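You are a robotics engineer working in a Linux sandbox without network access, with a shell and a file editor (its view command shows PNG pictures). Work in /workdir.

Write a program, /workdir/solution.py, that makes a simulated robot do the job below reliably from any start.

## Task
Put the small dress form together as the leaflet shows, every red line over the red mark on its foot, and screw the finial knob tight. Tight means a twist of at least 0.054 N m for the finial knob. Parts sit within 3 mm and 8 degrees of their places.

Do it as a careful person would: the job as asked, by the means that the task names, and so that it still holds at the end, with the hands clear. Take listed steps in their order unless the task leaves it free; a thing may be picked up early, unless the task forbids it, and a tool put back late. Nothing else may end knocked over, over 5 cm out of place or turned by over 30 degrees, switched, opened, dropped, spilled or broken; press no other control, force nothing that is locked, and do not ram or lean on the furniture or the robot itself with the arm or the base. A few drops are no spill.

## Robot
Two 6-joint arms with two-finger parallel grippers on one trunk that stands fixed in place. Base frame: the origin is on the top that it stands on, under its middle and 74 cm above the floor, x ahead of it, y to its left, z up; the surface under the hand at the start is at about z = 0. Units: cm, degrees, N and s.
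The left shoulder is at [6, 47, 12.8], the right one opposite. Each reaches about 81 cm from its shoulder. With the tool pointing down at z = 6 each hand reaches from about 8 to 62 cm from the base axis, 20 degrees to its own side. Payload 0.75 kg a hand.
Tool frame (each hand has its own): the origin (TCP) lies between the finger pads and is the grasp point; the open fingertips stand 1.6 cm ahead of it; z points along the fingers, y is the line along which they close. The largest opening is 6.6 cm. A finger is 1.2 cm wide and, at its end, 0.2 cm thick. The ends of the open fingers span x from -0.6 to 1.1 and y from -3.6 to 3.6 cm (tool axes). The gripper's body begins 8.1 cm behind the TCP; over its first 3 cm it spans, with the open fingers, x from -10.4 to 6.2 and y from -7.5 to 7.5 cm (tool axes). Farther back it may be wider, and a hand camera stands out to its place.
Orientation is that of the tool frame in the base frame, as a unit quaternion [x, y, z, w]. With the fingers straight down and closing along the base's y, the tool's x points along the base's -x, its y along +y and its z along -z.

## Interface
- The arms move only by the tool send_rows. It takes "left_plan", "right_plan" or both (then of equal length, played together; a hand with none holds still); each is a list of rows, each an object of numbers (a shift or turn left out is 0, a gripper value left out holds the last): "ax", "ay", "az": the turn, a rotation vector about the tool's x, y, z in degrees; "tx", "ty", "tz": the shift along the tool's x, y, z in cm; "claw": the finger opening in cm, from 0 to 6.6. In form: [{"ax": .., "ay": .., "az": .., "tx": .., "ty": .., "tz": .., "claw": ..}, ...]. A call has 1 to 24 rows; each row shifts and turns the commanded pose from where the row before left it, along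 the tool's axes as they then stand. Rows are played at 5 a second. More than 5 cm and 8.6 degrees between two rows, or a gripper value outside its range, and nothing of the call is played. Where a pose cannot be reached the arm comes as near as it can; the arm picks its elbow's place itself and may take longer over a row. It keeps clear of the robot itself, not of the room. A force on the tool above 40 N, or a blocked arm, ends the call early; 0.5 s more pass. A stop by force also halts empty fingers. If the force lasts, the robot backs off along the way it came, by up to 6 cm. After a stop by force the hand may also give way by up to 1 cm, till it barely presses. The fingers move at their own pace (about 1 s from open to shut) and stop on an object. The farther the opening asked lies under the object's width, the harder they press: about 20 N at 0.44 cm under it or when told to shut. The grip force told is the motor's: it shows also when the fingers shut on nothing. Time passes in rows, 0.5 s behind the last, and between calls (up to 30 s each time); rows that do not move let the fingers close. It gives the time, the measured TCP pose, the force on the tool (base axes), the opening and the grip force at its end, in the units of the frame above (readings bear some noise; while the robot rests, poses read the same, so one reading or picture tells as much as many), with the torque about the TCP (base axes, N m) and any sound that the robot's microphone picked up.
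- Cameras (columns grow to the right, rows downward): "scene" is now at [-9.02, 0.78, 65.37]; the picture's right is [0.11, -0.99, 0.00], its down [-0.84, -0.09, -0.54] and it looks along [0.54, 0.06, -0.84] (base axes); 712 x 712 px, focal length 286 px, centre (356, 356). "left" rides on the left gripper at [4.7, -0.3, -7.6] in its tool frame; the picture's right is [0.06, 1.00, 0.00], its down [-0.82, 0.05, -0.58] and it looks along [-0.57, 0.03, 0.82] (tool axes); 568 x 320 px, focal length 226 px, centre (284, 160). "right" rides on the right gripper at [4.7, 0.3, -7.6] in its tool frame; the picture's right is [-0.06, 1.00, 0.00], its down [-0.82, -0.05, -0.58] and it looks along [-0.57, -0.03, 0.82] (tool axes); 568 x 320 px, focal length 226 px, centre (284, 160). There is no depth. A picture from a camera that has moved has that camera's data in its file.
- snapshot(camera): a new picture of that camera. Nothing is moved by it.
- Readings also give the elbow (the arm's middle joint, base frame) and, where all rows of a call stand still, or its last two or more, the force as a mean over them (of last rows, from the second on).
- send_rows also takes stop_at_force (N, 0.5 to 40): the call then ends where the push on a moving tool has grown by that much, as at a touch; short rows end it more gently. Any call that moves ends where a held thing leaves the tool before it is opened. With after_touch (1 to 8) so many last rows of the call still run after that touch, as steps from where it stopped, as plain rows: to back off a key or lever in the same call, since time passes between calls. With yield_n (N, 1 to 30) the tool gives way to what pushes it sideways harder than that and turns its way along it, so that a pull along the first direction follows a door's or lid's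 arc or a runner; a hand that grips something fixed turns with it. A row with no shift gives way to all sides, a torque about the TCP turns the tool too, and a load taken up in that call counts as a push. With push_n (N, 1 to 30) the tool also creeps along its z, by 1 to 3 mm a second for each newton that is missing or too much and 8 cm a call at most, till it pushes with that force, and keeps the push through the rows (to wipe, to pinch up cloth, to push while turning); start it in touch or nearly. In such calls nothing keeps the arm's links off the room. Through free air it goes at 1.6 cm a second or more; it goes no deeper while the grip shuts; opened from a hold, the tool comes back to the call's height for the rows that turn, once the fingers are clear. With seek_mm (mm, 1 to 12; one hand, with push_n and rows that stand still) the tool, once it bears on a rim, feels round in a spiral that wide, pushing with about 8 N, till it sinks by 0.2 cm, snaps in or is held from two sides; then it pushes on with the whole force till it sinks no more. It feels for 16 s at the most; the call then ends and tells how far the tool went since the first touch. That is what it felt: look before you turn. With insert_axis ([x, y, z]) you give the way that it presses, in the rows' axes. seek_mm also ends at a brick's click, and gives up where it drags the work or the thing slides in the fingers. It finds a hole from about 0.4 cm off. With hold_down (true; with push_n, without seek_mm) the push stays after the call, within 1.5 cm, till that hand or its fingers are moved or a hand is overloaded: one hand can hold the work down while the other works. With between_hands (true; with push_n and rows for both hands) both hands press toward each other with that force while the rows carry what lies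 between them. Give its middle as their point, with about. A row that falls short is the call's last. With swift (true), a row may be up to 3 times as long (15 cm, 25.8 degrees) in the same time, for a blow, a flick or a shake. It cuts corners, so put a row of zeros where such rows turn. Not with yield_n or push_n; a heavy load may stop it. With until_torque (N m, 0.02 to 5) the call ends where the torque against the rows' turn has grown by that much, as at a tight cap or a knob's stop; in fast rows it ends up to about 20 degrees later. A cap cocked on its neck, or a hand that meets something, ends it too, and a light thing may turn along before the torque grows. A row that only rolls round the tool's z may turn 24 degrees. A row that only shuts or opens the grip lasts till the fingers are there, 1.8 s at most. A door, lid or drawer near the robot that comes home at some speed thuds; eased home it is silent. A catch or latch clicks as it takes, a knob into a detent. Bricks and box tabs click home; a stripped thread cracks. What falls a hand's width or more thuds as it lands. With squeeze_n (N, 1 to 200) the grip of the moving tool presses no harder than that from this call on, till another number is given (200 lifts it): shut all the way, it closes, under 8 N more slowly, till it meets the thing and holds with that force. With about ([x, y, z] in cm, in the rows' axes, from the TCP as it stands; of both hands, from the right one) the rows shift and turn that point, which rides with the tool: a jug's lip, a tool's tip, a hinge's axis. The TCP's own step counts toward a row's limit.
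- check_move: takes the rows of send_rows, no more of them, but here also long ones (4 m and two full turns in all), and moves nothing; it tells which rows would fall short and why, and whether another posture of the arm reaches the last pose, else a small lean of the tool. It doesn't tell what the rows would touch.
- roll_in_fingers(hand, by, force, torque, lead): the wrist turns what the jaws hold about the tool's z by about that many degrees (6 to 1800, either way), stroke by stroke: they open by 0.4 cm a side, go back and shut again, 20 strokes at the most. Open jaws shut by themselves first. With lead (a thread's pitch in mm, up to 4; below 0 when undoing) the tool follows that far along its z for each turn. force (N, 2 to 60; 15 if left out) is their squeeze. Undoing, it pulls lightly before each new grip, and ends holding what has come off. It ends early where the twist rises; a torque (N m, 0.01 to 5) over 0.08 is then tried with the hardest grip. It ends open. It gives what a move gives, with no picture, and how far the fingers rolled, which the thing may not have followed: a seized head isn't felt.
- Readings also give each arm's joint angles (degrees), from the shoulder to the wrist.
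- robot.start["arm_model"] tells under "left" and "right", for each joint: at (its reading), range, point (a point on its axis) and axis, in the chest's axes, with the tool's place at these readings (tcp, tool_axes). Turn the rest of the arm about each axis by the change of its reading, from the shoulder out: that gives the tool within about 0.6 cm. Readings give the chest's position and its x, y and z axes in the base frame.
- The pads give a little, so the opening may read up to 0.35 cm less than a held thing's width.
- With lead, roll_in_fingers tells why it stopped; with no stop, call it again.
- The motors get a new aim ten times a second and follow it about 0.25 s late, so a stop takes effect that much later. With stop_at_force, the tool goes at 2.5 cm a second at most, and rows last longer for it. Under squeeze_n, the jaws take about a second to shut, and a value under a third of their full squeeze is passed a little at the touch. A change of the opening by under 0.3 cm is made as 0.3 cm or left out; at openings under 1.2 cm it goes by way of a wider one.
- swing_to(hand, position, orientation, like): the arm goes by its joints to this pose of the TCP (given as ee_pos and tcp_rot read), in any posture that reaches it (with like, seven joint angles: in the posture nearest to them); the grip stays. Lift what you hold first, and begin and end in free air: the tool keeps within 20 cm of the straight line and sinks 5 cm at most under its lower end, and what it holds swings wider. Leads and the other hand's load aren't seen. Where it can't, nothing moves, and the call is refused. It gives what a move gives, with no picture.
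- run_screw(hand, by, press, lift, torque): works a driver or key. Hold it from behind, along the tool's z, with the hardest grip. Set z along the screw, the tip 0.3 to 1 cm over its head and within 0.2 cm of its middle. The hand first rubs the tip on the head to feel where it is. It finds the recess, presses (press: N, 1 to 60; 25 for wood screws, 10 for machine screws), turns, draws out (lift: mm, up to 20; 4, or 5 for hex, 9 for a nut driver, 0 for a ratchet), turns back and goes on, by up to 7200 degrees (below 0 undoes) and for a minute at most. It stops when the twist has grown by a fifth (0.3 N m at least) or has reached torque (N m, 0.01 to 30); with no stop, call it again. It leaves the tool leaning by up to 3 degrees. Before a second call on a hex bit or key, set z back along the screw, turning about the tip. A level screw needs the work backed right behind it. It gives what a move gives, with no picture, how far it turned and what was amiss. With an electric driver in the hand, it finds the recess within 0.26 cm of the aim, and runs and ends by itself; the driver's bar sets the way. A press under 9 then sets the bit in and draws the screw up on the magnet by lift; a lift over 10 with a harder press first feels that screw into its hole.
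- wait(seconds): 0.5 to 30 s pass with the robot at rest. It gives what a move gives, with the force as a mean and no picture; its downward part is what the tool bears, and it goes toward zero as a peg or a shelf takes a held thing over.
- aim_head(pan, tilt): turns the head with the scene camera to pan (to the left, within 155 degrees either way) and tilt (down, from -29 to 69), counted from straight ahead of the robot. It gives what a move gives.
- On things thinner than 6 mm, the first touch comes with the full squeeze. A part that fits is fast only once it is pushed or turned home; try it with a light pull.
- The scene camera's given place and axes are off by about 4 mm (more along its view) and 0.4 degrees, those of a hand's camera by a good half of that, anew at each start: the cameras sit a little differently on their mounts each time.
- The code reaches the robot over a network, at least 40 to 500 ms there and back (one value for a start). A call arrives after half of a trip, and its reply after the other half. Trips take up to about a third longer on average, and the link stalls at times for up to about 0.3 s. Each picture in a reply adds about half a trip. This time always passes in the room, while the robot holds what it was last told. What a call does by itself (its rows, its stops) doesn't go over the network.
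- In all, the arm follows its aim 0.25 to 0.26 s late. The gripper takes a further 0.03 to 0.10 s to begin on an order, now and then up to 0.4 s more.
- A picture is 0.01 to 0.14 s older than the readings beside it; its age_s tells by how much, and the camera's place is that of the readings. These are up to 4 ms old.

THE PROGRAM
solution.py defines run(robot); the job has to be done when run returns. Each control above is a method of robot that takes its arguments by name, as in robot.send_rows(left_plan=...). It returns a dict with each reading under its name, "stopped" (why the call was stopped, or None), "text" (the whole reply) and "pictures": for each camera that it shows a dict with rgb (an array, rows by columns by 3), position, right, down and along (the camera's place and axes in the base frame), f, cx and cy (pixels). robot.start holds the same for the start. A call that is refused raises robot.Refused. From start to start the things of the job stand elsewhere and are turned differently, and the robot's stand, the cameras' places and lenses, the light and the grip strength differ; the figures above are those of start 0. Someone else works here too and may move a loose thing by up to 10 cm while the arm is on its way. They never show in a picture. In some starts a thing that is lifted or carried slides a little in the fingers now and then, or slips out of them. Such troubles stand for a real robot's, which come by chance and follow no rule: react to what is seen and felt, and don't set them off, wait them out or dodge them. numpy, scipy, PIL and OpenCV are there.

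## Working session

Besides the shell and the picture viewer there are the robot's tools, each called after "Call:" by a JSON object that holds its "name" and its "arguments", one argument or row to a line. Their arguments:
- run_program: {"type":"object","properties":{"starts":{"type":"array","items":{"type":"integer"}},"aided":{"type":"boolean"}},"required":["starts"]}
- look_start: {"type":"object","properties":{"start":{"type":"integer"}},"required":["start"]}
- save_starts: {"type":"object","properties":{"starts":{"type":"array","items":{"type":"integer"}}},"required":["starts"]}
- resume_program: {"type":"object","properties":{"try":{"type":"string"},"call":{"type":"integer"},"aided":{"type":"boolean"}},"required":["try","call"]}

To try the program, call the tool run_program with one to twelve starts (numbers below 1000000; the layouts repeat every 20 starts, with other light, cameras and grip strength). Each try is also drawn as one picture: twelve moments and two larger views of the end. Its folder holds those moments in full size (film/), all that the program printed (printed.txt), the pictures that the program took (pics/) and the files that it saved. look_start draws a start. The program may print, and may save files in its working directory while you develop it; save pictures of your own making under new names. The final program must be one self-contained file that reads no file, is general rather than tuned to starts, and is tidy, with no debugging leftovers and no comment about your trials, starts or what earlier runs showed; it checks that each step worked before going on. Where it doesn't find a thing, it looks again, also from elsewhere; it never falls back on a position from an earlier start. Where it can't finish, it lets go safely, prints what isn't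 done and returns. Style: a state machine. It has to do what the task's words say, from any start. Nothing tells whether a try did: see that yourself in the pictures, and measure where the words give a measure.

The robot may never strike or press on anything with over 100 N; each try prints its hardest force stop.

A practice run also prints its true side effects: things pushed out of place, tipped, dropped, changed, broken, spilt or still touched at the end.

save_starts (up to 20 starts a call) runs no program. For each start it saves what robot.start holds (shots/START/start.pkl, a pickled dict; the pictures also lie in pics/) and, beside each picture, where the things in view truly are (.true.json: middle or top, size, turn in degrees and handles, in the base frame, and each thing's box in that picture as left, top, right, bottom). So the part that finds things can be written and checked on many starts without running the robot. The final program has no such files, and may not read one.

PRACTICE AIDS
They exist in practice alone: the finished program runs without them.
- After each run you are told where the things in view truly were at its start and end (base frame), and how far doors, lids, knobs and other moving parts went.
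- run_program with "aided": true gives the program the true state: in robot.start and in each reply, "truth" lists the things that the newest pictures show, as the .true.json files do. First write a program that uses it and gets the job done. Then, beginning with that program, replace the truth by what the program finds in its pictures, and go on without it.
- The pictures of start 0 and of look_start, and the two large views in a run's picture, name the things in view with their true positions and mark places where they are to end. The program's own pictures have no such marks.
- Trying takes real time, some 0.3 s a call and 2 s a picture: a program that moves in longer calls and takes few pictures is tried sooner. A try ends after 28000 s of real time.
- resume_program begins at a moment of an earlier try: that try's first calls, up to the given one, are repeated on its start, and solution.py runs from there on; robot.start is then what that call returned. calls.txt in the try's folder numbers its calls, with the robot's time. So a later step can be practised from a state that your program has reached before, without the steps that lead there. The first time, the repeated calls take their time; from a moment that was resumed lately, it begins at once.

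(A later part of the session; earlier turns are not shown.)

```bash
cd /workdir && cat src/g_arm.py src/h_rig.py
```

```text
# ----------------------------------------------------------------------------
# Driving one arm
# ----------------------------------------------------------------------------

# Degrees by which a joint trails its command: friction, and sag for each cm of lever.
FRICTION = np.array([0.15, 0.05, 0.3, 0.08, 0.17, 0.1])
FRICTION_BY_LEVER = np.array([0, 0.017, 0, 0, 0, 0])
SAG_BY_LEVER = np.array([0, 0.031, 0.009, 0.14, 0.02, 0])
LEAST_STEP = np.array([0.03, 0.03, 0.04, 0.08, 0.07, 0.15])
ROWS_PER_CALL = 24


class Trouble(Exception):
    """A step did not go as it should."""


def tool_reading(reply, side):
    return pose(Rotation.from_quat(reply[side + "_tcp_rot"]).as_matrix(), reply[side + "_ee_pos"])


def row_between(before, after):
    step = inverse(before) @ after
    values = np.r_[step[:3, 3], Rotation.from_matrix(step[:3, :3]).as_rotvec(degrees=True)]
    return dict(zip(("tx", "ty", "tz", "ax", "ay", "az"), map(float, values)))


class Arm:
    """Moves an arm through joint angles as they are read, leading each joint by its lag.

    The lag is a sag plus friction against the last motion; both are refined from the readings.
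    """

    def __init__(self, rig, side):
        self.rig, self.side = rig, side
        self.opening = FULL_OPENING
        self.held = None
        self.command = None
        self.lag = np.zeros((6, 2))
        self.lag_doubt = np.tile(np.diag([0.2, 0.04]) ** 2, (6, 1, 1))

    @property
    def joints(self):
        return self.rig.belief.joints[self.side]

    @property
    def tool(self):
        return self.rig.belief.place(self.side)

    def joints_to(self, tool):
        """The readings at which the tool truly is at these poses."""
        belief = self.rig.belief
        return joints_for(self.side, inverse(belief.stand(self.side)) @ tool) - belief.errors(self.side)

    def frames(self, joints):
        belief = self.rig.belief
        stand = belief.stand(self.side)
        return [stand @ frame for frame in link_frames(self.side, joints + belief.errors(self.side))]

    def balls(self, joints, opening=None):
        """Middles and radii of balls round the arm and its load, or round the empty arm so far open."""
        frames = self.frames(joints)
        hand = hand_balls(opening or self.opening)
        if self.held and not opening:
            load = carry(self.rig.belief.values[self.held], KIT[self.held].shape.skin)
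            hand = np.r_[hand, np.c_[load, np.full(len(load), 0.05)]]
        tool, elbow, wrist = frames[-1], frames[1][..., None, :3, 3], frames[2][..., None, :3, 3]
        middles = hand[:, :3] @ np.swapaxes(tool[..., :3, :3], -1, -2) + tool[..., None, :3, 3]
        t = np.linspace(0, 1, 7)[:, None]
        limbs = [elbow + t * (wrist - elbow), elbow + t[1:4] * (SHOULDERS[self.side] - elbow)]
        return np.concatenate([*limbs, middles], -2), np.r_[[4.2] * 10, hand[:, 3]]

    def swept(self, joints=None, opening=None):
        """The balls of all these postures, or of the present one, in one list."""
        middles, radii = self.balls(self.joints if joints is None else joints, opening)
        return middles.reshape(-1, 3), np.resize(radii, middles.size // 3)

    def lowest(self, joints):
        middles, radii = self.balls(joints)
        return (middles[..., 2] - radii).min(-1)

    def take_command(self):
        """Has the robot take a known command, from which later rows are counted."""
        command = self.joints + self.lead(self.joints, 0)
        tool = tool_at(self.side, command)
        self.rig.call("swing_to", hand=self.side, position=tool[:3, 3].tolist(),
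                      orientation=Rotation.from_matrix(tool[:3, :3]).as_quat().tolist())
        self.command = command

    def send(self, rows, **options):
        reply = self.rig.call("send_rows", **{self.side + "_plan": rows}, **options)
        if reply["stopped"]:
            self.command = None
            raise Trouble(f"the {self.side} arm was {reply['stopped']}")
        return reply

    def lead(self, joints, way):
        levers = leverage(self.side, joints)
        friction = FRICTION + FRICTION_BY_LEVER * abs(levers)
        return self.lag[:, 0] - SAG_BY_LEVER * levers + way * (friction + self.lag[:, 1])

    def drive(self, path, learn=True, ease=1):
        """Plays ease rows for each of these joint angles. Nothing is learnt from moves in touch."""
        if self.command is None:
            self.take_command()
        before, way = self.joints, np.zeros(6)
        last, commands = before, []
        for joints in path:
            moves = abs(joints - last) > LEAST_STEP
            way, last = np.where(moves, np.sign(joints - last), way), np.where(moves, joints, last)
            commands.append(joints + self.lead(joints, way))
        poses = [tool_at(self.side, self.command)]
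        for command in commands:
            step = offset(tool_at(self.side, command), poses[-1])
            parts = int(max(norm(step[:3]) / 4.8, norm(step[3:]) / 8.4)) + ease
            poses += [nudged(poses[-1], step * k / parts) for k in range(1, parts + 1)]
        rows = list(map(row_between, poses, poses[1:]))
        for k in range(0, len(rows), ROWS_PER_CALL):
            self.send(rows[k:k + ROWS_PER_CALL])
        self.command = commands[-1]
        if learn:
            self.learn_lag(path[-1] - self.joints, way, abs(path[-1] - before).sum())

    def learn_lag(self, shortfall, way, travel):
        self.lag[:, 0] *= np.exp(-travel / 150)
        self.lag_doubt[:, 0, 0] += (0.04 + 0.002 * min(travel, 60)) ** 2
        for k in np.flatnonzero(way):
            row = np.array([1, way[k]])
            shared = self.lag_doubt[k] @ row
            gain = shared / (row @ shared + 0.08 ** 2)
            self.lag[k] += gain * np.clip(shortfall[k], -0.6, 0.6)
            self.lag_doubt[k] -= np.outer(gain, shared)

    def paced(self, path, speed):
        """Rows along a dense path that gather speed (cm a row) and ease off again."""
        tips = tool_at(self.side, path)[:, :3, 3]
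        turned = abs(np.diff(path, axis=0))
        along = np.r_[0, np.cumsum(np.maximum(norm(np.diff(tips, axis=0)), 0.5 * norm(turned)))]
        ends = [0.0]
        while 2 * ends[-1] < along[-1] or len(ends) == 1:
            ends.append(ends[-1] + min(speed, 0.25 * 2 ** (len(ends) - 1)))
        ends = np.array(ends)
        stations = np.r_[ends[1:], 2 * ends[-1] - ends[-2::-1]] * along[-1] / (2 * ends[-1])
        return np.transpose([np.interp(stations, along, column) for column in path.T])

    def straight(self, tool, speed=1.5, learn=True):
        start = self.tool
        step = offset(tool, start)
        path = self.joints_to(np.array([nudged(start, step * t) for t in np.linspace(0, 1, 12)]))
        if joint_margin(path[-1]) < -6 or abs(np.diff(path, axis=0)).max() > 20:
            raise Trouble(f"the {self.side} arm cannot go straight there")
        self.drive(self.paced(path, speed), learn)

    def miss(self, tool, point=FINGERTIP):
        """How far a point of the tool is from where it would be at this pose, and the angles."""
        now = self.tool
        return np.r_[carry(now, point) - carry(tool, point), offset(now, tool)[3:]]

    def settle(self, tool, within, point=FINGERTIP, tries=6):
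        """Corrects until the point is within so much sideways, in height and in angle."""
        for attempt in range(tries):
            miss = self.miss(tool, point)
            if (np.array([norm(miss[:2]), abs(miss[2]), norm(miss[3:])]) < within).all():
                return
            if attempt > 1 and norm(miss[:3]) > 0.6:
                raise Trouble(f"the {self.side} hand is held back")
            self.drive([self.joints_to(tool)], ease=3)

    def travel(self, goal, speed=3.5):
        """Goes round whatever is in the way to these joint angles."""
        stops = self.rig.route(self, goal)
        path = np.concatenate([np.linspace(a, b, 30) for a, b in zip(stops, stops[1:])])
        self.drive(self.paced(path, speed))

    def roll(self, angle, pace):
        """Turns the last joint alone to angle, by pace degrees a row. Gives the twist at the end."""
        if self.command is None:
            self.take_command()
        by = angle - self.command[5]
        count = min(int(abs(by) / pace) + 1, ROWS_PER_CALL - 2)
        reply = self.send([{"az": float(by / count)}] * count + [{}, {}])
        self.command[5] = angle
        return -float(self.tool[:3, 2] @ reply[self.side + "_wrist_torque"])

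    def claw(self, opening, squeeze=200):
        self.send([{"claw": float(min(opening, FULL_OPENING))}, {}], squeeze_n=squeeze)
# ----------------------------------------------------------------------------
# The robot in its room: readings, looks, free space
# ----------------------------------------------------------------------------

TRAVEL_MARGIN = 1.5
PARKED = {"left": np.array([-15.0, 0, 88, 0, 80, 0]), "right": np.array([15.0, 0, 88, 0, 80, 0])}


def shortest_way(stops, passable):
    """The stops on a passable way from the first to the second of them, or None."""
    lengths = cdist(stops, stops) + 8
    passed = set()
    for _ in range(3 * len(stops)):
        before = dijkstra(lengths, indices=0, return_predecessors=True)[1]
        if before[1] < 0:
            break
        way = [1]
        while way[0]:
            way.insert(0, before[way[0]])
        for leg in zip(way, way[1:]):
            if leg not in passed and not passable(*stops[list(leg)]):
                lengths[leg] = lengths[leg[::-1]] = 0
                break
            passed.add(leg)
        else:
            return stops[way]
    return None


class Rig:
    def __init__(self, robot):
        self.robot, self.belief = robot, Belief()
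        self.arms = {side: Arm(self, side) for side in SIDES}
        self.found = set()  # the parts whose places are known
        self.rough = set()  # those of them that have only been seen from afar
        self.blanks = []  # the spots at which a close look has shown no part
        self.built = []  # the parts that are in their places
        self.aligned = set()  # the arms whose cameras have seen the grid
        self.rng = np.random.default_rng(0)
        self.read(robot.start)
        pictures = robot.start["pictures"]
        self.gains = {name: colour_gains(picture["rgb"]) for name, picture in pictures.items()}
        for side in SIDES:
            mount = inverse(tool_reading(robot.start, side)) @ View(pictures[side], self.gains[side]).told
            self.belief.reset(side + " camera", mount, spread(0.25, 0.25), side)

    @property
    def missing(self):
        return [name for name in ORDER if name not in self.found]

    @property
    def loose(self):
        return {name for name in self.found if self.belief.parents[name] == "board"}

    @property
    def stacked(self):
        """The parts that were last seen on the form, from the bottom up."""
        return [name for name in ORDER if self.belief.parents.get(name) in KIT]

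    def note(self, name, place, doubt):
        """Takes a part to lie at about this place in the board's frame."""
        self.belief.reset(name, place, doubt, "board")
        self.found.add(name)
        self.rough.add(name)

    def forget(self, name):
        """Takes a part to be lost, unless a hand holds it."""
        if all(arm.held != name for arm in self.arms.values()):
            self.found.discard(name)
            self.rough.discard(name)

    def other(self, arm):
        return self.arms[SIDES[arm.side == SIDES[0]]]

    def read(self, reply):
        for side, arm in self.arms.items():
            self.belief.read_joints(side, joints_for(side, tool_reading(reply, side)))
            arm.opening = reply[side + "_width"]

    def call(self, control, **arguments):
        try:
            reply = getattr(self.robot, control)(**arguments)
        except self.robot.Refused as refusal:
            raise Trouble(f"{control} was refused: {refusal}") from refusal
        if "left_ee_pos" in reply:
            self.read(reply)
        return reply

    # Looking

    def snapshot(self, camera):
        view = View(self.call("snapshot", camera=camera)["pictures"][camera], self.gains[camera])
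        view.camera = camera + " camera"
        return view

    def cover_hands(self, view):
        height, width = view.covered.shape
        for side, arm in self.arms.items():
            tool = self.belief.place(side, view.camera)
            for sign in (1, -1):
                corners = finger_corners(arm.opening, sign)
                if view.camera == side + " camera":
                    spots = view.project(carry(tool, corners))
                    root = spots[3] + (spots[4] - spots[3]) * (height - spots[3, 1]) / (spots[4, 1] - spots[3, 1])
                    edge = width * (sign > 0)
                    view.cover(np.r_[spots[1:4], [root, (edge, height), (edge, 0.39 * height)]], 2)
                    continue
                knuckle = itertools.product((-2.7, 2.9), sign * (arm.opening / 2 + np.array([0.6, 3.0])), (-5.5, -9))
                points = carry(tool, np.r_[corners, corners[3:] + (0, sign * 0.2, 0), list(knuckle)])
                behind = norm(points[2:4].mean(0)) > norm(carry(tool, FINGERTIP)) + 0.5
                if (points[:, 2] > 1).all() and not behind:
                    view.cover(view.project(points), 1)

    def backdrop(self, view):
        """The pixels taken up by the leaflet and the robot."""
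        mask = np.zeros_like(view.covered)
        face = np.array([(1.02 * x, 0, z) for x, z in LEAFLET_CORNERS]) - 0.5 * UP
        stand = [(x, 20, 0) for x in LEAFLET_CORNERS[:2, 0]]
        corners = np.r_[carry(turn(0, -LEAFLET_LEAN), face), stand]
        points = np.concatenate([np.linspace(a, b, 12) for a, b in itertools.combinations(corners, 2)])
        points = carry(self.belief.place("leaflet", view.camera), points)
        if (points[:, 2] > 2).any():
            cv2.fillConvexPoly(mask, cv2.convexHull(view.project(points[points[:, 2] > 2]).astype(np.int32)), 1)
        balls = [(0, 0, z, 7) for z in (0, 5, 10)]
        for side, arm in self.arms.items():
            balls += [(*SHOULDERS[side][:2], z, radius) for z, radius in ((0, 12.5), (6, 9), (12, 8))]
            if view.camera != side + " camera":
                middles, radii = arm.balls(arm.joints)
                balls += list(np.c_[middles, radii + 1.2])
        balls = np.array(balls)
        middles = carry(inverse(self.belief.place(view.camera)), balls[:, :3])
        for middle, radius in zip(middles, balls[:, 3]):
            if middle[2] > radius + 1:
                rim = middle + ring(radius, 0)[::6] @ np.linalg.svd(middle[None])[2][::-1]
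                cv2.fillConvexPoly(mask, cv2.convexHull(view.project(rim).astype(np.int32)), 1)
        return mask > 0

    def look(self, camera):
        """A picture; a hand camera's pose is set right by the board's grid."""
        view = self.snapshot(camera)
        if camera in SIDES:
            self.cover_hands(view)
            if self.read_grid(view):
                self.aligned.add(camera)
        return view

    def read_grid(self, view, least=0.3):
        """Fits the grid; the board's blue outline tells which of its squares is which."""
        expected, covariance = self.belief.expect("board", view.camera)
        fit = view.fit(BOARD, expected, covariance, self.bodies(view))
        if fit is None or fit.support.sum() < 30 or fit.share() < least:
            return False
        rows, columns = 8 * np.argwhere(view.covered[::8, ::8] == 0).T
        blue = blueness(view.tone[rows, columns]) > BLUE

        def unlikeliness(place):
            inside = beyond_board(view.ground(inverse(place), np.c_[columns, rows], BOARD_SIZE[2])) < 0
            step = offset(place, expected)
            return 0.3 * (inside != blue).sum() + 0.5 * step @ np.linalg.solve(covariance, step)

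        squares = itertools.product((0, -GRID, GRID), repeat=2)
        place = min((fit.pose @ shift(x, y) for x, y in squares), key=unlikeliness)
        if norm(offset(place, fit.pose)) > 1:
            fit = view.fit(BOARD, place, covariance / 25, self.bodies(view))
        if fit:
            self.belief.absorb("board", view.camera, fit, spread(0.01, 0.03))
        return fit is not None

    def find_board(self, view):
        blue = cv2.morphologyEx((blueness(view.tone) > BLUE).astype(np.uint8), cv2.MORPH_OPEN, np.ones((3, 3)))
        outlines = cv2.findContours(blue, cv2.RETR_EXTERNAL, cv2.CHAIN_APPROX_NONE)[0]
        if not outlines:
            return False
        outline = view.ground(view.told, max(outlines, key=cv2.contourArea)[:, 0], BOARD_SIZE[2])
        middle, size, angle = cv2.minAreaRect(outline[:, :2].astype(np.float32))
        if abs(np.sort(size)[::-1] - BOARD_SIZE[:2]).max() > 4:
            return False
        yaw = wrap(angle + 90 * (size[0] > size[1]), 180) - 90
        self.belief.reset(view.camera, view.told, spread(0.45, 0.4))
        self.belief.reset("board", shift(*middle) @ turn(2, yaw), spread((0.7, 0.7, 0.01), (0.05, 0.05, 1)))
        return self.read_grid(view, 0.18)

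    def find_leaflet(self, view):
        """Looks for it behind the board. If it isn't made out, it is taken to stand right at the edge."""
        board, back = self.belief.place("board"), inverse(self.belief.place(view.camera))
        edge = board @ shift(y=BOARD_SIZE[1] / 2)
        doubt = axes_of(back) @ spread((1, 1.2, 0.3), (0.5, 0.5, 3)) @ axes_of(back).T
        fits = [view.fit(LEAFLET, back @ edge @ shift(x, y), doubt) for x in range(-15, 16, 3) for y in (1, 3.5, 6, 8.5)]
        fit = max(filter(None, fits), key=lambda fit: fit.share(DARK_LINE, CREASE), default=None)
        seen = fit is not None and fit.share(DARK_LINE, CREASE) > 0.3
        place = levelled(inverse(back) @ fit.pose) if seen else edge
        place[2, 3] = 0
        self.belief.reset("leaflet", place, spread(0.5, 0.5))
        return seen

    def bodies(self, view, but=None):
        return [(KIT[name].shape, self.belief.place(name, view.camera))
                for name in ORDER if name in self.found and name != but]

    def match(self, view, name):
        return view.fit(KIT[name].shape, *self.belief.expect(name, view.camera), self.bodies(view, name))

    def measure(self, view, name, least=0.5):
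        """Updates a part's pose from a picture; tells whether it was seen where expected."""
        fit = self.match(view, name)
        if fit is None or fit.share() < least:
            return False
        self.take_in(view, name, fit)
        return True

    def take_in(self, view, name, fit):
        floor = spread(0.015, 0.2)
        sight = carry(fit.pose, KIT[name].middle)
        floor[:3, :3] += 0.012 ** 2 * np.outer(sight, sight)
        self.belief.absorb(name, view.camera, fit, floor)

    def check_places(self, view, names):
        """Forgets those of these parts that the picture shows to be gone; gives those it can't tell of."""
        search = Search(self, view, self.found - self.loose)
        verdicts = {name: search.standing(name, self.belief.place(name, "board")) for name in names}
        for name in names:
            if verdicts[name] is False:
                self.forget(name)
        return {name for name in names if verdicts[name] is None}

    def sight(self, view):
        """Notes the missing parts that the picture shows; tells whether there are any."""
        sightings = Search(self, view, self.found).sightings(self.missing, self.blanks)
        for sighting in sightings:
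            self.note(sighting.name, sighting.place, lying_doubt(sighting.name, sighting.place))
        return bool(sightings)

    def measure_fingers(self, side):
        view = self.snapshot(side)
        shape = fingers_shape(self.arms[side].opening)
        fit = view.fit(shape, *self.belief.expect(side, view.camera))
        if fit is None or fit.share() < 0.6:
            return False
        self.belief.absorb(side, view.camera, fit, spread(0.03, 0.5))
        return True

    # Free space

    def room_distance(self, points):
        """How far points are from the table, board, leaflet, camera mast and walls."""
        on_board = carry(inverse(self.belief.place("board")), points)
        beyond = abs(on_board - UP * BOARD_SIZE / 2) - BOARD_SIZE / 2
        board = norm(np.maximum(beyond, 0)) + np.minimum(beyond[..., 2], 0)
        x, y, z = np.moveaxis(carry(inverse(self.belief.place("leaflet")), points), -1, 0)
        leaflet = np.maximum.reduce([abs(x) - 21, z - 27, 0.45 * z - 0.89 * y])
        mast = norm(points[..., :2]) - np.where(points[..., 2] < 12, 6.5, 4)
        walls = np.minimum(62 - abs(points[..., 1]), points[..., 0] + 12)
        return np.minimum.reduce([points[..., 2], board, leaflet, mast, walls])

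    def distance(self, points, ignore=()):
        """How far points are from the room and from the parts that no hand holds."""
        gaps = self.room_distance(points)
        for name in {*self.loose, *self.stacked} - set(ignore):
            local = carry(inverse(self.belief.place(name)), points)
            near = norm(local) < 16
            gaps[near] = np.minimum(gaps[near], KIT[name].shape.distance(local[near]))
        return gaps

    def clearance(self, arm, joints, opening=None, ignore=(), other_joints=None):
        """The least gap between the arm at each of these joint angles and all else."""
        middles, radii = arm.balls(joints, opening)
        gaps, other = self.distance(middles, ignore), self.other(arm)
        for shoulder in SHOULDERS.values():
            base = np.maximum(norm(middles[..., 10:, :2] - shoulder[:2]) - 10, middles[..., 10:, 2] - 17)
            gaps[..., 10:] = np.minimum(gaps[..., 10:], base)
        theirs, their_radii = other.swept(other_joints, other.opening if other.held in ignore else None)
        apart = cdist(middles.reshape(-1, 3), theirs) - their_radii - 1
        return (np.minimum(gaps, apart.min(1).reshape(gaps.shape)) - radii).min(-1)

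    def safe_height(self):
        """Above this no loose part can be met, wherever it has been put."""
        return 7.8 if "column" in self.built else 10.0

    def raised(self, arm, joints):
        """Joint angles at the safe height over these, or the same where there is no need or room."""
        rise = self.safe_height() - arm.lowest(joints)
        if rise < 0.5:
            return joints
        tool = arm.frames(joints)[-1]
        inward = unit((SHOULDERS[arm.side] - tool[:3, 3]) * (1, 1, 0))
        for back in (0, 2, 4, 7, 10):
            higher = arm.joints_to(shift(*(rise * UP + back * inward)) @ tool)
            if joint_margin(higher) > -2 and abs(higher - joints).max() < 45 and self.clearance(arm, higher) > 0.7:
                return higher
        return joints

    def route(self, arm, goal):
        """Joint angles to stop at on a free way from the arm's place to goal."""
        ends = np.array([arm.joints, goal])
        end_tools = arm.frames(ends)[-1]
        end_gaps = self.clearance(arm, ends)
        if end_gaps[1] < -0.5:
            raise Trouble(f"something stands where the {arm.side} arm is to go")
        floor = min(self.safe_height(), *arm.lowest(ends)) - 1

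        def free(joints):
            away = cdist(arm.frames(joints)[-1][:, :3, 3], end_tools[:, :3, 3])
            needed = np.minimum((end_gaps - 0.15 + 0.2 * away).min(1), TRAVEL_MARGIN)
            return (self.clearance(arm, joints) > needed) & (arm.lowest(joints) > floor)

        def passable(a, b):
            return free(np.linspace(a, b, 3 + int(abs(b - a).max() / 1.5))).all()

        if passable(*ends):
            return ends
        for count in (300, 300, 400, 400, 500):
            shares = np.clip(self.rng.uniform(-0.4, 1.4, (count, 1)), 0, 1)
            tools = arm.frames(ends[0] + shares * (goal - ends[0]))[-1]
            tools[:, :3, 3] += self.rng.normal((0, 0, 1), 1, (count, 3)) * self.rng.uniform(2, 12, (count, 1))
            stops = arm.joints_to(tools)
            stops = stops[joint_margin(stops) > 0]
            way = shortest_way(np.r_[ends, stops[free(stops)][:count // 4]], passable)
            if way is not None:
                return way
        raise Trouble(f"no free way for the {arm.side} arm")

    def viewpoint(self, arm, target, slopes, distances, cost=None, other_joints=None, floor=0):
        """Joint angles from which the arm's camera has a free view of target, or None.

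        slopes are the degrees by which it may look down; cost rates the azimuths it looks along.
        """
        mount = self.belief.values[arm.side + " camera"]
        options = np.array(list(itertools.product(np.arange(0, 360, 15.0), slopes, distances)))
        tools = []
        for azimuth, slope, distance in options:
            sight = (turn(2, azimuth) @ turn(1, slope))[:3, 0]
            tool = pointing(azimuth, 62 - slope)
            tools.append(shift(*(target - distance * sight - carry(tool, mount[:3, 3]))) @ tool)
        tools = np.array(tools)
        joints = arm.joints_to(tools)
        costs = abs(joints - arm.joints).max(1) / 100 + abs(joints[:, 3]) / 200
        costs += abs(options[:, 1] - slopes[0]) / 20 + abs(options[:, 2] - distances[0]) / 6
        if cost:
            costs += cost(options[:, 0])
        middles, radii = self.other(arm).swept(other_joints)
        middles, radii = middles[radii > 1.6], radii[radii > 1.6]
        costs[(joint_margin(joints) < 2) | (arm.lowest(joints) < floor)] = np.inf
        for k in np.argsort(costs)[:np.isfinite(costs).sum()]:
            sight = between(carry(tools[k], mount[:3, 3]), target, 12)
            if (cdist(sight, middles) < radii + 0.5).any() or self.distance(sight[norm(sight - target) > 6]).min() < 0.7:
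                continue
            if self.clearance(arm, joints[k], FULL_OPENING, other_joints=other_joints) > TRAVEL_MARGIN:
                return joints[k]
        return None
```

```bash
cd /workdir && cat src/i_search.py src/k_plans.py
```

```text
# ----------------------------------------------------------------------------
# Finding loose parts by their silhouettes
# ----------------------------------------------------------------------------

FINER = 4  # silhouettes are drawn at this many times the picture's scale
SURFACE_KINDS = (OUTLINE, CREASE, DARK_LINE, RED_LINE)
PROPPED = spread((0.5, 0.5, 0.25), (6, 6, 9))  # the doubt of a part that does not lie flat


@dataclass
class Sighting:
    name: str
    place: np.ndarray  # in the board's frame
    score: float  # the pixels that speak for it, less those against it
    area: float


@dataclass
class Match:
    name: str
    start: np.ndarray  # the rough place that the fit began at
    doubt: np.ndarray
    fit: Fit
    rating: float

    def differs(self, other):
        """Whether the other is more than the same pose again."""
        change = inverse(self.fit.pose) @ other.fit.pose
        symmetry = KIT[self.name].symmetry
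        turned = symmetry < 4 and abs(wrap(yaw_of(change), 360 / symmetry)) > 30
        return other.name != self.name or tilt_of(change) > 25 or turned


def colour_gap(tone, colour):
    """How far tones are from a part's colour, in units of what light and shade make of it."""
    change = tone - np.log(np.add(colour, 25))
    return np.sqrt((blueness(change) / 0.08) ** 2 + (redness(change) / 0.035) ** 2 + (change.mean(-1) / 0.3) ** 2)


def disc(size):
    return cv2.getStructuringElement(cv2.MORPH_ELLIPSE, (size | 1, size | 1))


def outlined(view, span):
    """The pixels that lie between sharp edges up to span pixels apart. Light and shade have soft ones."""
    slopes = norm(np.dstack([cv2.Sobel(view.tone, -1, *order) for order in ((1, 0), (0, 1))]))
    return cv2.morphologyEx((slopes > 0.3).astype(np.uint8), cv2.MORPH_CLOSE, disc(span)) > 0


def table_likeness(view, region, span):
    """From 0 to 1, how much each pixel looks like the white table top round it."""
    white = region & (blueness(view.tone) < 0.15) & (view.tone.mean(2) > 4.75)
    if white.any():
        white &= blueness(view.tone) > np.median(blueness(view.tone)[white]) - 0.03
    weights, size = white.astype(np.float32), (81, 81)
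    change = view.tone - cv2.blur(view.tone * weights[..., None], size) / (cv2.blur(weights, size)[..., None] + 1e-6)
    likeness = ramp(blueness(change), -0.085, -0.035) * ramp(change.mean(2), -0.45, -0.2)
    likeness = np.where(outlined(view, span), likeness, 1).astype(np.float32)
    return cv2.morphologyEx(likeness, cv2.MORPH_OPEN, disc(span // 3))


class Search:
    """What a picture shows lying on the board and the table round it, besides the known parts."""

    def __init__(self, rig, view, known):
        self.view, self.camera = view, rig.belief.place(view.camera, "board")
        height, width = view.covered.shape
        pixels = np.dstack(np.meshgrid(np.arange(width), np.arange(height))).astype(float)
        top, ground = (view.ground(self.camera, pixels, z) for z in (BOARD_SIZE[2], 0))
        x, y, _ = np.moveaxis(carry(rig.belief.place("board"), ground), -1, 0)
        rim = 0.1 + 1.2 * norm(ground - self.camera[:3, 3]) / view.focal
        on_board = beyond_board(top) < -rim
        on_table = np.minimum(beyond_board(top), beyond_board(ground)) > rim
        in_reach = (x > 2) & (x < 66) & (abs(y) < 56) & (view.covered == 0) & ~rig.backdrop(view)
        blue = ramp(blueness(view.tone), 0.1, 0.24)
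        span = int(3 * view.focal / max(self.camera[2, 3], 18))
        bare = np.where(on_board, blue, np.maximum(blue, table_likeness(view, on_table & in_reach, span)))
        self.bare = (bare * in_reach).astype(np.float32)
        self.filled = ((1 - bare) * in_reach * (on_board | on_table)).astype(np.float32)
        self.known = [(KIT[name].shape, rig.belief.place(name, view.camera)) for name in known]
        for name in known:
            self.explain(name, rig.belief.place(name, "board"))

    def silhouette(self, name, place):
        """A part's share of each pixel in a box round it, and the box's first corner."""
        spots = self.view.project(carry(inverse(self.camera) @ place, KIT[name].shape.hoops))
        corner = np.floor(spots.min((0, 1))).astype(int) - 1
        width, height = np.minimum(np.ceil(spots.max((0, 1))).astype(int) - corner + 2, 400)
        spots = np.rint((spots - corner + 0.5) * FINER - 0.5).astype(np.int32)
        mask = np.zeros((height * FINER, width * FINER), np.uint8)
        for band in np.concatenate([spots[:-1], spots[1:]], 1):
            cv2.fillConvexPoly(mask, cv2.convexHull(band), 255)
        return cv2.resize(mask, (width, height), interpolation=cv2.INTER_AREA) / np.float32(255), corner

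    def explain(self, name, place):
        """Gives the pixels of a known part no more weight for any other."""
        points = carry(inverse(self.camera) @ place, KIT[name].shape.skin)
        if points[:, 2].min() > 2:
            hull = cv2.convexHull(np.rint(self.view.project(points)).astype(np.int32))
            cv2.polylines(self.filled, [hull], True, 0, 2 + int(0.7 * self.view.focal / points[:, 2].mean()))
            cv2.fillConvexPoly(self.filled, hull, 0)

    def evidence(self, name):
        """For each pixel, from -1 to 1, whether it shows this part."""
        likeness = ramp(colour_gap(self.view.tone, KIT[name].colour), 4, 2)
        return (self.filled * (1.3 * likeness - 0.3) - self.bare).astype(np.float32)

    def scores(self, evidence, mask, corner, reach):
        """The evidence under a silhouette, for each shift by up to reach pixels."""
        size = mask.shape[::-1] + 2 * reach
        padded = cv2.warpAffine(evidence, np.c_[np.eye(2), reach - corner], tuple(map(int, size)))
        return cv2.matchTemplate(padded, mask, cv2.TM_CCORR)

    def scan(self, name, evidence, spot, reach, postures=None):
        """The best place within reach pixels of spot for each posture of a part, best first."""
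        part, sightings = KIT[name], []
        for posture in postures or part.postures:
            place = self.placed(part, posture, spot)
            mask, corner = self.silhouette(name, place)
            _, score, _, step = cv2.minMaxLoc(self.scores(evidence, mask, corner, reach))
            score *= 1 - oddness(posture)
            sightings.append(Sighting(name, self.placed(part, posture, spot + step - reach), score, mask.sum()))
        return sorted(sightings, key=lambda sighting: -sighting.score)

    def placed(self, part, posture, spot):
        """The posture on the board, or else on the table, with its middle seen at spot."""
        for level in (BOARD_SIZE[2], 0):
            middle = self.view.ground(self.camera, spot, level + carry(posture, part.middle)[2])
            if beyond_board(middle) < 0.6:
                break
        return shift(*middle[:2], level) @ posture

    def blobs(self):
        """Boxes (left, top, width, height, pixels) round what is not yet explained."""
        mask = cv2.morphologyEx((self.filled > 0.5).astype(np.uint8), cv2.MORPH_OPEN, np.ones((3, 3)))
        return [tuple(box) for box in cv2.connectedComponentsWithStats(mask)[2][1:] if box[4] >= 20]

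    def sightings(self, names, blanks):
        """Rough places of those of these parts that show. Spots where a close look found nothing come last."""
        names, found, scans = list(names), [], {}

        def promise(sighting):
            middle = carry(sighting.place, KIT[sighting.name].middle)
            return sighting.score * 0.1 ** sum(norm(middle - blank) < 4 for blank in blanks)

        while names:
            blobs = self.blobs()
            for name in names:
                fresh = [blob for blob in blobs if (name, blob) not in scans]
                evidence = self.evidence(name) if fresh else None
                for blob in fresh:
                    scans[name, blob] = self.best_in(name, evidence, blob)
            options = [scans[name, blob] for name in names for blob in blobs if scans[name, blob]]
            if not options:
                break
            found.append(max(options, key=promise))
            names.remove(found[-1].name)
            self.explain(found[-1].name, found[-1].place)
        return found

    def best_in(self, name, evidence, blob):
        left, top, width, height, _ = blob
        spot = np.array([left + width // 2, top + height // 2], float)
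        area = self.silhouette(name, self.placed(KIT[name], KIT[name].postures[0], spot))[0].sum()
        if np.maximum(evidence[top:top + height, left:left + width], 0).sum() < 0.25 * area:
            return None
        best = self.scan(name, evidence, spot, np.array([width, height]) // 2 + 2)[0]
        return best if best.score > 0.22 * best.area else None

    def close_up(self, names, middle):
        """Fits of these parts to what lies near middle (board frame), the best rated first."""
        view, back = self.view, inverse(self.camera)
        middle = carry(back, middle)
        spot, reach = view.project(middle), np.full(2, int(2.2 * view.focal / middle[2]))
        evidence = {name: self.evidence(name) for name in names}
        options = sorted((sighting for name in names for sighting in self.scan(name, evidence[name], spot, reach)),
                         key=lambda sighting: -sighting.score)
        top, chosen, matches = options[0].score, [], []

        def match(option, doubt):
            name, part = option.name, KIT[option.name]
            for angle in part.spins(option.place):
                start = option.place @ turn(2, angle)
                fit = view.fit(part.shape, back @ start, axes_of(back) @ doubt @ axes_of(back).T, self.known)
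                if fit:
                    region = self.scores(evidence[name], *self.silhouette(name, self.camera @ fit.pose), 0 * reach)
                    rating = region.item() / top + fit.share(*SURFACE_KINDS) + fit.red_mark - oddness(start)
                    matches.append(Match(name, start, doubt, fit, rating))
            matches.sort(key=lambda match: -match.rating)

        for option in options:
            kin = [other.place[:3, 2] @ option.place[:3, 2] for other in chosen if other.name == option.name]
            new = len(kin) < (16 if KIT[option.name].radius < 2 else 6) and max(kin, default=0) < 0.93
            if new and option.score > max(0.7 * top, 0.2 * option.area):
                chosen.append(option)
                match(option, lying_doubt(option.name, option.place))
        if matches and matches[0].fit.share(*SURFACE_KINDS) < 0.6:
            for option in chosen[:4]:
                postures = propped(option.name, option.place)
                for other in self.scan(option.name, evidence[option.name], spot, reach, postures)[:4]:
                    match(other, PROPPED)
        return matches

    def standing(self, name, place):
        """Whether a part is seen at its place: True, False, or None where the picture can't tell."""
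        mask, corner = self.silhouette(name, place)
        middle = carry(inverse(self.camera) @ place, KIT[name].middle)
        if middle[2] < 6 or self.view.camera != "scene camera" and norm(middle) > 38:
            return None
        centimetre = self.view.focal / middle[2]
        reach = np.full(2, int(3 * centimetre))
        scores = self.scores(self.evidence(name), mask, corner, reach) / (mask.sum() + 1)
        here, (_, best, _, step) = scores[tuple(reach)], cv2.minMaxLoc(scores)
        if here < -0.35 or best > max(here + 0.3, 0.3) and norm(step - reach) > 1.2 * centimetre:
            return False
        return True if here > 0.35 else None


def oddness(place):
    """A part is taken to stand upright unless it looks clearly otherwise."""
    return 0.08 * (tilt_of(place) > 45)


def propped(name, place):
    """The postures near this place's in which a part may lean on something."""
    part = KIT[name]
    rots = [turn(2, azimuth) @ turn(0, tilt) @ turn(2, yaw - azimuth) @ pose(place[:3, :3]) @ shift(*-part.middle)
            for azimuth in range(0, 360, 45) for tilt in (13, 27) for yaw in (-15, 0, 15)]
    return [shift(z=-carry(rot, part.shape.skin)[:, 2].min()) @ rot for rot in rots]


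def lying_doubt(name, place):
    """The covariance of a rough place (board frame). Over the board's edge a part may be tilted."""
    beyond = beyond_board(carry(place, KIT[name].shape.skin))
    if beyond.min() < 0.3 and beyond.max() > 0.5:
        return PROPPED
    return spread((0.4, 0.4, 0.03), (0.3, 0.3, 9)) if tilt_of(place) < 1 else spread((0.4, 0.4, 0.1), (6, 6, 9))
# ----------------------------------------------------------------------------
# Planning: which hand takes a part how, and where to
# ----------------------------------------------------------------------------

FINGER_ROOM = 1.5  # how much wider than the part the fingers come to it
BACK_OFF = 3.5  # the straight last stretch to a grip
HOVER = 1.5  # between peg and socket where the carrying ends
EXTRA_MOVE = 2.5  # the cost of putting a part down and taking it up again
SITE_ROOM = 12.5  # what the gripper needs beside the tall form


@dataclass
class Move:
    name: str
    arm: Arm
    grip: np.ndarray  # the tool's pose in the part's frame
    pinch: Pinch
    target: np.ndarray
    fits: bool  # whether it goes on the form, or else on the board


class Grips:
    """All the ways to take a part that lies as it does now."""

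    def __init__(self, part, place):
        self.part, self.pinches, poses = part, [], []
        for pinch in part.pinches:
            first = bearing(place[2, :2]) if pinch.sides == ROUND and tilt_of(place) > 5 else 0
            for side in range(pinch.sides):
                for tilt in range(-pinch.most_tilt, pinch.most_tilt + 1, 15):
                    slant = np.sin(np.radians(tilt))
                    poses.append(shift(z=pinch.height) @ turn(0, pinch.way) @ turn(2, first + 360 * side / pinch.sides)
                                 @ shift(0.3 * slant * abs(slant)) @ pointing(0, tilt)
                                 @ shift(-pinch.across, 0, pinch.depth - 0.45 * abs(slant) - FINGERTIP[2]))
                    self.pinches.append(pinch)
        self.poses = np.array(poses)

    def costs(self, rig, arm, places, lift, tilt_cost=1 / 30):
        """For each place and grip, how awkward it is; infinite where it can't be done."""
        tools = np.array(places)[:, None] @ self.poses
        costs = np.full(tools.shape[:2], np.inf)
        parked = PARKED[rig.other(arm).side]
        for pinch in self.part.pinches:
            chosen = (tools[..., 2, 2] < -0.45) & ((abs(tools[..., 2, 1]) < 0.3) | (pinch.way != FROM_ABOVE))
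            chosen &= np.array([other is pinch for other in self.pinches])
            tool = tools[chosen]
            joints = arm.joints_to(np.array([tool, tool @ shift(z=-BACK_OFF), shift(z=lift) @ tool]))
            margin = np.where(abs(joints - joints[0]).max((0, 2)) < 30, joint_margin(joints).min(0), 0)
            gap = np.full(len(tool), -np.inf)
            opening = min(pinch.width + FINGER_ROOM, FULL_OPENING)
            gap[margin > 2] = rig.clearance(arm, joints[:2, margin > 2], opening, [self.part.name], parked).min(0)
            cost = (pinch.cost + tilt_cost * np.degrees(np.arccos(np.minimum(-tool[:, 2, 2], 1)))
                    + 3 * abs(tool[:, 2, 1]) + 4 / np.maximum(margin, 1) + 0.4 / np.maximum(gap + 0.3, 0.01))
            costs[chosen] = np.where(gap > 0.05, cost, np.where(gap > -0.3, cost + 3 * EXTRA_MOVE, np.inf))
        return costs


def board_spots(rig, rim):
    """Points on the board that keep rim from its edges."""
    xs, ys = (np.linspace(rim - half, half - rim, int(half)) for half in BOARD_SIZE[:2] / 2)
    return carry(rig.belief.place("board"), [(x, y, BOARD_SIZE[2]) for x in xs for y in ys])


def outline_of(rig, name):
    return carry(rig.belief.place(name), KIT[name].shape.skin)[:, :2]


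def gaps_to(rig, name, spots):
    """How far upright lines through spots are from a part."""
    return cdist(spots[:, :2], outline_of(rig, name)).min(1)


def track_gaps(rig, points, spots):
    """For each spot and point, the gap that the foot leaves when it slides to that spot."""
    start = rig.belief.place("foot")[:2, 3]
    ways, points = spots[:, None, :2] - start, points[:, :2] - start
    shares = np.clip((ways * points).sum(-1) / ((ways ** 2).sum(-1) + 1e-6), 0, 1)
    return norm(points - shares[..., None] * ways) - KIT["foot"].radius


def crowds(rig, name, spots):
    """Whether a loose part would be in the way of a form at spots, or the form in the way to it."""
    middle = carry(rig.belief.place(name), KIT[name].middle)
    late = ORDER.index(name) > ORDER.index("hip")
    return ((track_gaps(rig, outline_of(rig, name), spots).min(1) < 0.9)
            | (late & (norm((spots - middle)[:, :2]) < SITE_ROOM)))


def choose_site(rig):
    """A pose for the foot, where one hand can work the knob from above and the other faces the red mark."""
    foot = rig.belief.place("foot")
    grips = Grips(KIT["foot"], foot)
    spots = board_spots(rig, KIT["foot"].radius + 0.7)
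    crowding = sum(EXTRA_MOVE * crowds(rig, name, spots) + 4 / (gaps_to(rig, name, spots) + 1) for name in ORDER[1:])
    best = np.inf, None, None
    for arm in rig.arms.values():
        watcher = SHOULDERS[rig.other(arm).side]
        tops = np.array([shift(*spot) @ shift(z=31.5) @ pointing(bearing(spot - SHOULDERS[arm.side]), 0)
                         for spot in spots])
        margin = joint_margin(arm.joints_to(tops))
        costs = np.where(margin > 3, crowding + norm((spots - watcher)[:, :2]) / 5 + 20 / np.maximum(margin, 1), np.inf)
        spot = spots[costs.argmin()]
        site = shift(*spot) @ turn(2, bearing(watcher - spot) + 90)
        cost = costs.min() + min(grips.costs(rig, arm, [foot], 0).min(), 4 * EXTRA_MOVE)
        if cost < best[0]:
            best = cost, arm, site
    if best[1] is None:
        raise Trouble("there is no place to build on")
    return best[1:]


def plan_slide(rig, arm, site):
    """The grip on the foot's peg by which it is drawn to site, and turned as far as one grip allows."""
    foot = rig.belief.place("foot")
    grips, step = Grips(KIT["foot"], foot), offset(site, foot)
    for most in (150, 100, 50, 20):
        step[3:] *= most / max(norm(step[3:]), most)
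        track = [nudged(foot, share * step) for share in np.linspace(0, 1, 9)]
        costs = grips.costs(rig, arm, track, 0).max(0)
        if costs.min() < (2 * EXTRA_MOVE if most > 50 else np.inf):
            return Move("foot", arm, grips.poses[costs.argmin()], grips.pinches[costs.argmin()], track[-1], False)
    raise Trouble("the foot cannot be drawn to its place")


def free_spots(rig, name, site):
    """A few spots on the board, well apart, where a part can wait."""
    part = KIT[name]
    spots = board_spots(rig, part.radius + 0.7)
    gaps = np.min([gaps_to(rig, other, spots) for other in rig.found - {name}]
                  + [track_gaps(rig, spots, site[None, :3, 3])[0]], axis=0) - part.radius
    gaps = np.minimum(gaps, norm((spots - site[:3, 3])[:, :2]) - SITE_ROOM + 1)
    reach = np.max([norm((spots - shoulder)[:, :2]) for shoulder in SHOULDERS.values()], axis=0)
    costs = np.where(gaps > 1.5, 6 / np.maximum(gaps, 1) + np.maximum(reach - 52, 0) / 6, np.inf)
    chosen = []
    while len(chosen) < 8 and np.isfinite(costs.min()):
        chosen.append((spots[costs.argmin()], 1 / gaps[costs.argmin()]))
        costs[norm(spots - chosen[-1][0]) < 6] = np.inf
    return chosen


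def seat_of(rig, name):
    """The pose that a part is to have on its carrier."""
    part = KIT[name]
    carrier = rig.belief.place(part.carrier) @ shift(z=part.seat)
    astray = wrap(yaw_of(carrier) - yaw_of(rig.belief.place("foot")))
    return levelled(carrier) @ turn(2, -np.clip(astray, -1, 1))


def last_costs(rig, arm, grips):
    """The poses in which the part may end, and the costs of bringing it there with each grip."""
    part = grips.part
    seats = [seat_of(rig, part.name) @ turn(2, 360 * k / part.symmetry) for k in range(part.symmetry)]
    if part.pinches[0].sides == ROUND:
        seats = [seats[0] @ turn(2, angle) for angle in range(0, 360, 45)]
    costs = grips.costs(rig, arm, seats, part.sink + HOVER, 1 / 12)
    tools = np.array(seats)[:, None] @ grips.poses
    sight = unit((seats[0][:3, 3] - SHOULDERS[rig.other(arm).side]) * (1, 1, 0))
    costs += 1.5 * (1 - abs(tools[..., :3, 1] @ sight)) + np.maximum(tools[..., :3, 0] @ sight, 0)
    costs[:, [pinch is not part.pinches[0] for pinch in grips.pinches]] = np.inf
    if part.pinches[0].sides == ROUND:
        costs[tools[..., 2, 2] > -0.999] = np.inf
    return seats, costs


def stops_at(spots, rests):
    return [shift(*spot) @ turn(2, angle) @ rest for spot, _ in spots for angle in range(0, 360, 45) for rest in rests]


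def plan_move(rig, name, builder, site, clear_only=False):
    """The first of the few moves that bring a part to its place, or only out of the way."""
    part, place = KIT[name], rig.belief.place(name)
    grips = Grips(part, place)
    arms = [builder, rig.other(builder)]
    ends, end_costs = last_costs(rig, builder, grips) if not clear_only else (None, None)
    here = [grips.costs(rig, arm, [place], 3)[0] for arm in arms]
    direct = np.inf if clear_only else here[0] + end_costs
    spots = free_spots(rig, name, site) if np.min(direct) > 2 * EXTRA_MOVE else []
    for rests in ([np.eye(4)], [np.eye(4), *leaning_rests(part), *lying_rests(part, place)]) if spots else ():
        stops = stops_at(spots, rests)
        tilts, numbers = np.array(list(map(tilt_of, stops))), np.arange(len(stops))
        tolls = EXTRA_MOVE + np.repeat([toll for _, toll in spots], len(stops) // len(spots)) + (tilts > 1)
        putting = [grips.costs(rig, arm, stops, 3) for arm in arms]
        taking = [cost[numbers - numbers % len(rests) * (tilts < 45)] for cost in putting]
        if clear_only:
            onward = np.where(tilts < 45, np.minimum(taking[0].min(1), 2 * EXTRA_MOVE), np.inf)
        else:
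            onward = (taking[0] + end_costs.min(0)).min(1)
        for _ in range(2):
            leaving = [(cost + (tolls + onward)[:, None]).min(0) for cost in putting]
            onward = np.min([onward] + [(cost + rest).min(1) for cost, rest in zip(taking, leaving)], axis=0)
        totals = np.array([first + cost + (tolls + onward)[:, None] for first, cost in zip(here, putting)])
        if totals.min() < np.min(direct):
            hand, stop, grip = np.unravel_index(totals.argmin(), totals.shape)
            return Move(name, arms[hand], grips.poses[grip], grips.pinches[grip], stops[stop], False)
        if np.isfinite(np.min(direct)):
            break
    if np.isfinite(np.min(direct)):
        end, grip = np.unravel_index(direct.argmin(), direct.shape)
        return Move(name, builder, grips.poses[grip], grips.pinches[grip], ends[end], True)
    from_below = np.where([pinch.way == FROM_BELOW for pinch in grips.pinches], here, np.inf)
    if np.isfinite(from_below.min()):
        hand, grip = np.unravel_index(from_below.argmin(), from_below.shape)
        return Move(name, arms[hand], grips.poses[grip], grips.pinches[grip], place, False)
    raise Trouble(f"no hand can bring the {name} to its place")


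def plan_hand_over(rig, move, site):
    """The joint angles at which a part held from below is held out, and the other hand's grip on its top."""
    giver, taker = move.arm, rig.other(move.arm)
    part, held = KIT[move.name], rig.belief.values[move.name]
    spots = free_spots(rig, move.name, site)
    if not spots:
        raise Trouble(f"there is no room to turn the {move.name} over")
    grips = Grips(part, np.eye(4))
    standing = grips.costs(rig, taker, stops_at(spots, [np.eye(4)]), 3).min(0)
    tools = np.array([shift(*spot) @ shift(z=z) @ pointing(azimuth, tilt) @ turn(2, roll)
                      for spot, _ in spots for z in (15, 21, 28) for azimuth in range(0, 360, 30)
                      for tilt in (45, 60, 75, 90) for roll in (0, 180)])
    joints = giver.joints_to(tools)
    free = joint_margin(joints) > 4
    free[free] = rig.clearance(giver, joints[free], other_joints=PARKED[taker.side]) > TRAVEL_MARGIN
    tools, joints = tools[free], joints[free]
    costs = grips.costs(rig, taker, tools @ held, 0) + standing
    costs += (tools[:, 2, 3] / 8 + 4 / joint_margin(joints) + abs(joints[:, 3]) / 100)[:, None]
    for k in np.argsort(costs, None)[:np.isfinite(costs).sum()]:
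        meeting, grip = np.unravel_index(k, costs.shape)
        tool, pinch = tools[meeting] @ held @ grips.poses[grip], grips.pinches[grip]
        taking = taker.joints_to(np.array([tool, tool @ shift(z=-BACK_OFF)]))
        if rig.clearance(taker, taking, pinch.width + FINGER_ROOM, [move.name], joints[meeting]).min() > 0.3:
            return joints[meeting], Move(move.name, taker, grips.poses[grip], pinch, None, False)
    raise Trouble(f"the hands cannot meet to turn the {move.name} over")


def plan_set_down(rig, move, site):
    """A place on the board for the part in the hand, upright if that can be done."""
    part, place = KIT[move.name], rig.belief.place(move.name)
    grips = Grips(part, place)
    grips.poses, grips.pinches = inverse(rig.belief.values[move.name])[None], [move.pinch]
    spots = free_spots(rig, move.name, site)
    upturned = [part.shape.resting(tilt) for tilt in part.shape.rests if abs(tilt - 180) < 45]
    for rests in ([np.eye(4)], leaning_rests(part), lying_rests(part, place), upturned):
        stops = stops_at(spots, rests)
        costs = grips.costs(rig, move.arm, stops, 3)[:, 0] if stops else [np.inf]
        if np.isfinite(np.min(costs)):
            return Move(move.name, move.arm, grips.poses[0], move.pinch, stops[np.argmin(costs)], False)
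    raise Trouble(f"there is no room to put the {move.name} down")


def leaning_rests(part):
    """Tilted poses from which a broad part rocks on to its underside when it is let go."""
    tilt = min(part.shape.tipping - 10, 40)
    return [part.shape.resting(sign * tilt) for sign in (1, -1) if part.pinches[-1].way == FROM_BEHIND]


def lying_rests(part, place):
    """Poses of a part on its side. A round one has the same side up as now, and may keep its slant."""
    if part.pinches[-1].sides != ROUND:
        return [part.shape.resting(tilt) for tilt in part.shape.rests if abs(abs(tilt - 180) - 90) < 30]
    tilts = {min(part.shape.rests, key=lambda tilt: abs(tilt - near)) for near in (90, max(tilt_of(place), 90))}
    rots = [turn(1, -tilt) @ turn(2, -bearing(place[2, :2])) for tilt in tilts]
    skins = [carry(rot, part.shape.skin) for rot in rots]
    return [shift(-skin[:, 0].mean(), 0, -skin[:, 2].min()) @ rot for rot, skin in zip(rots, skins)]
```

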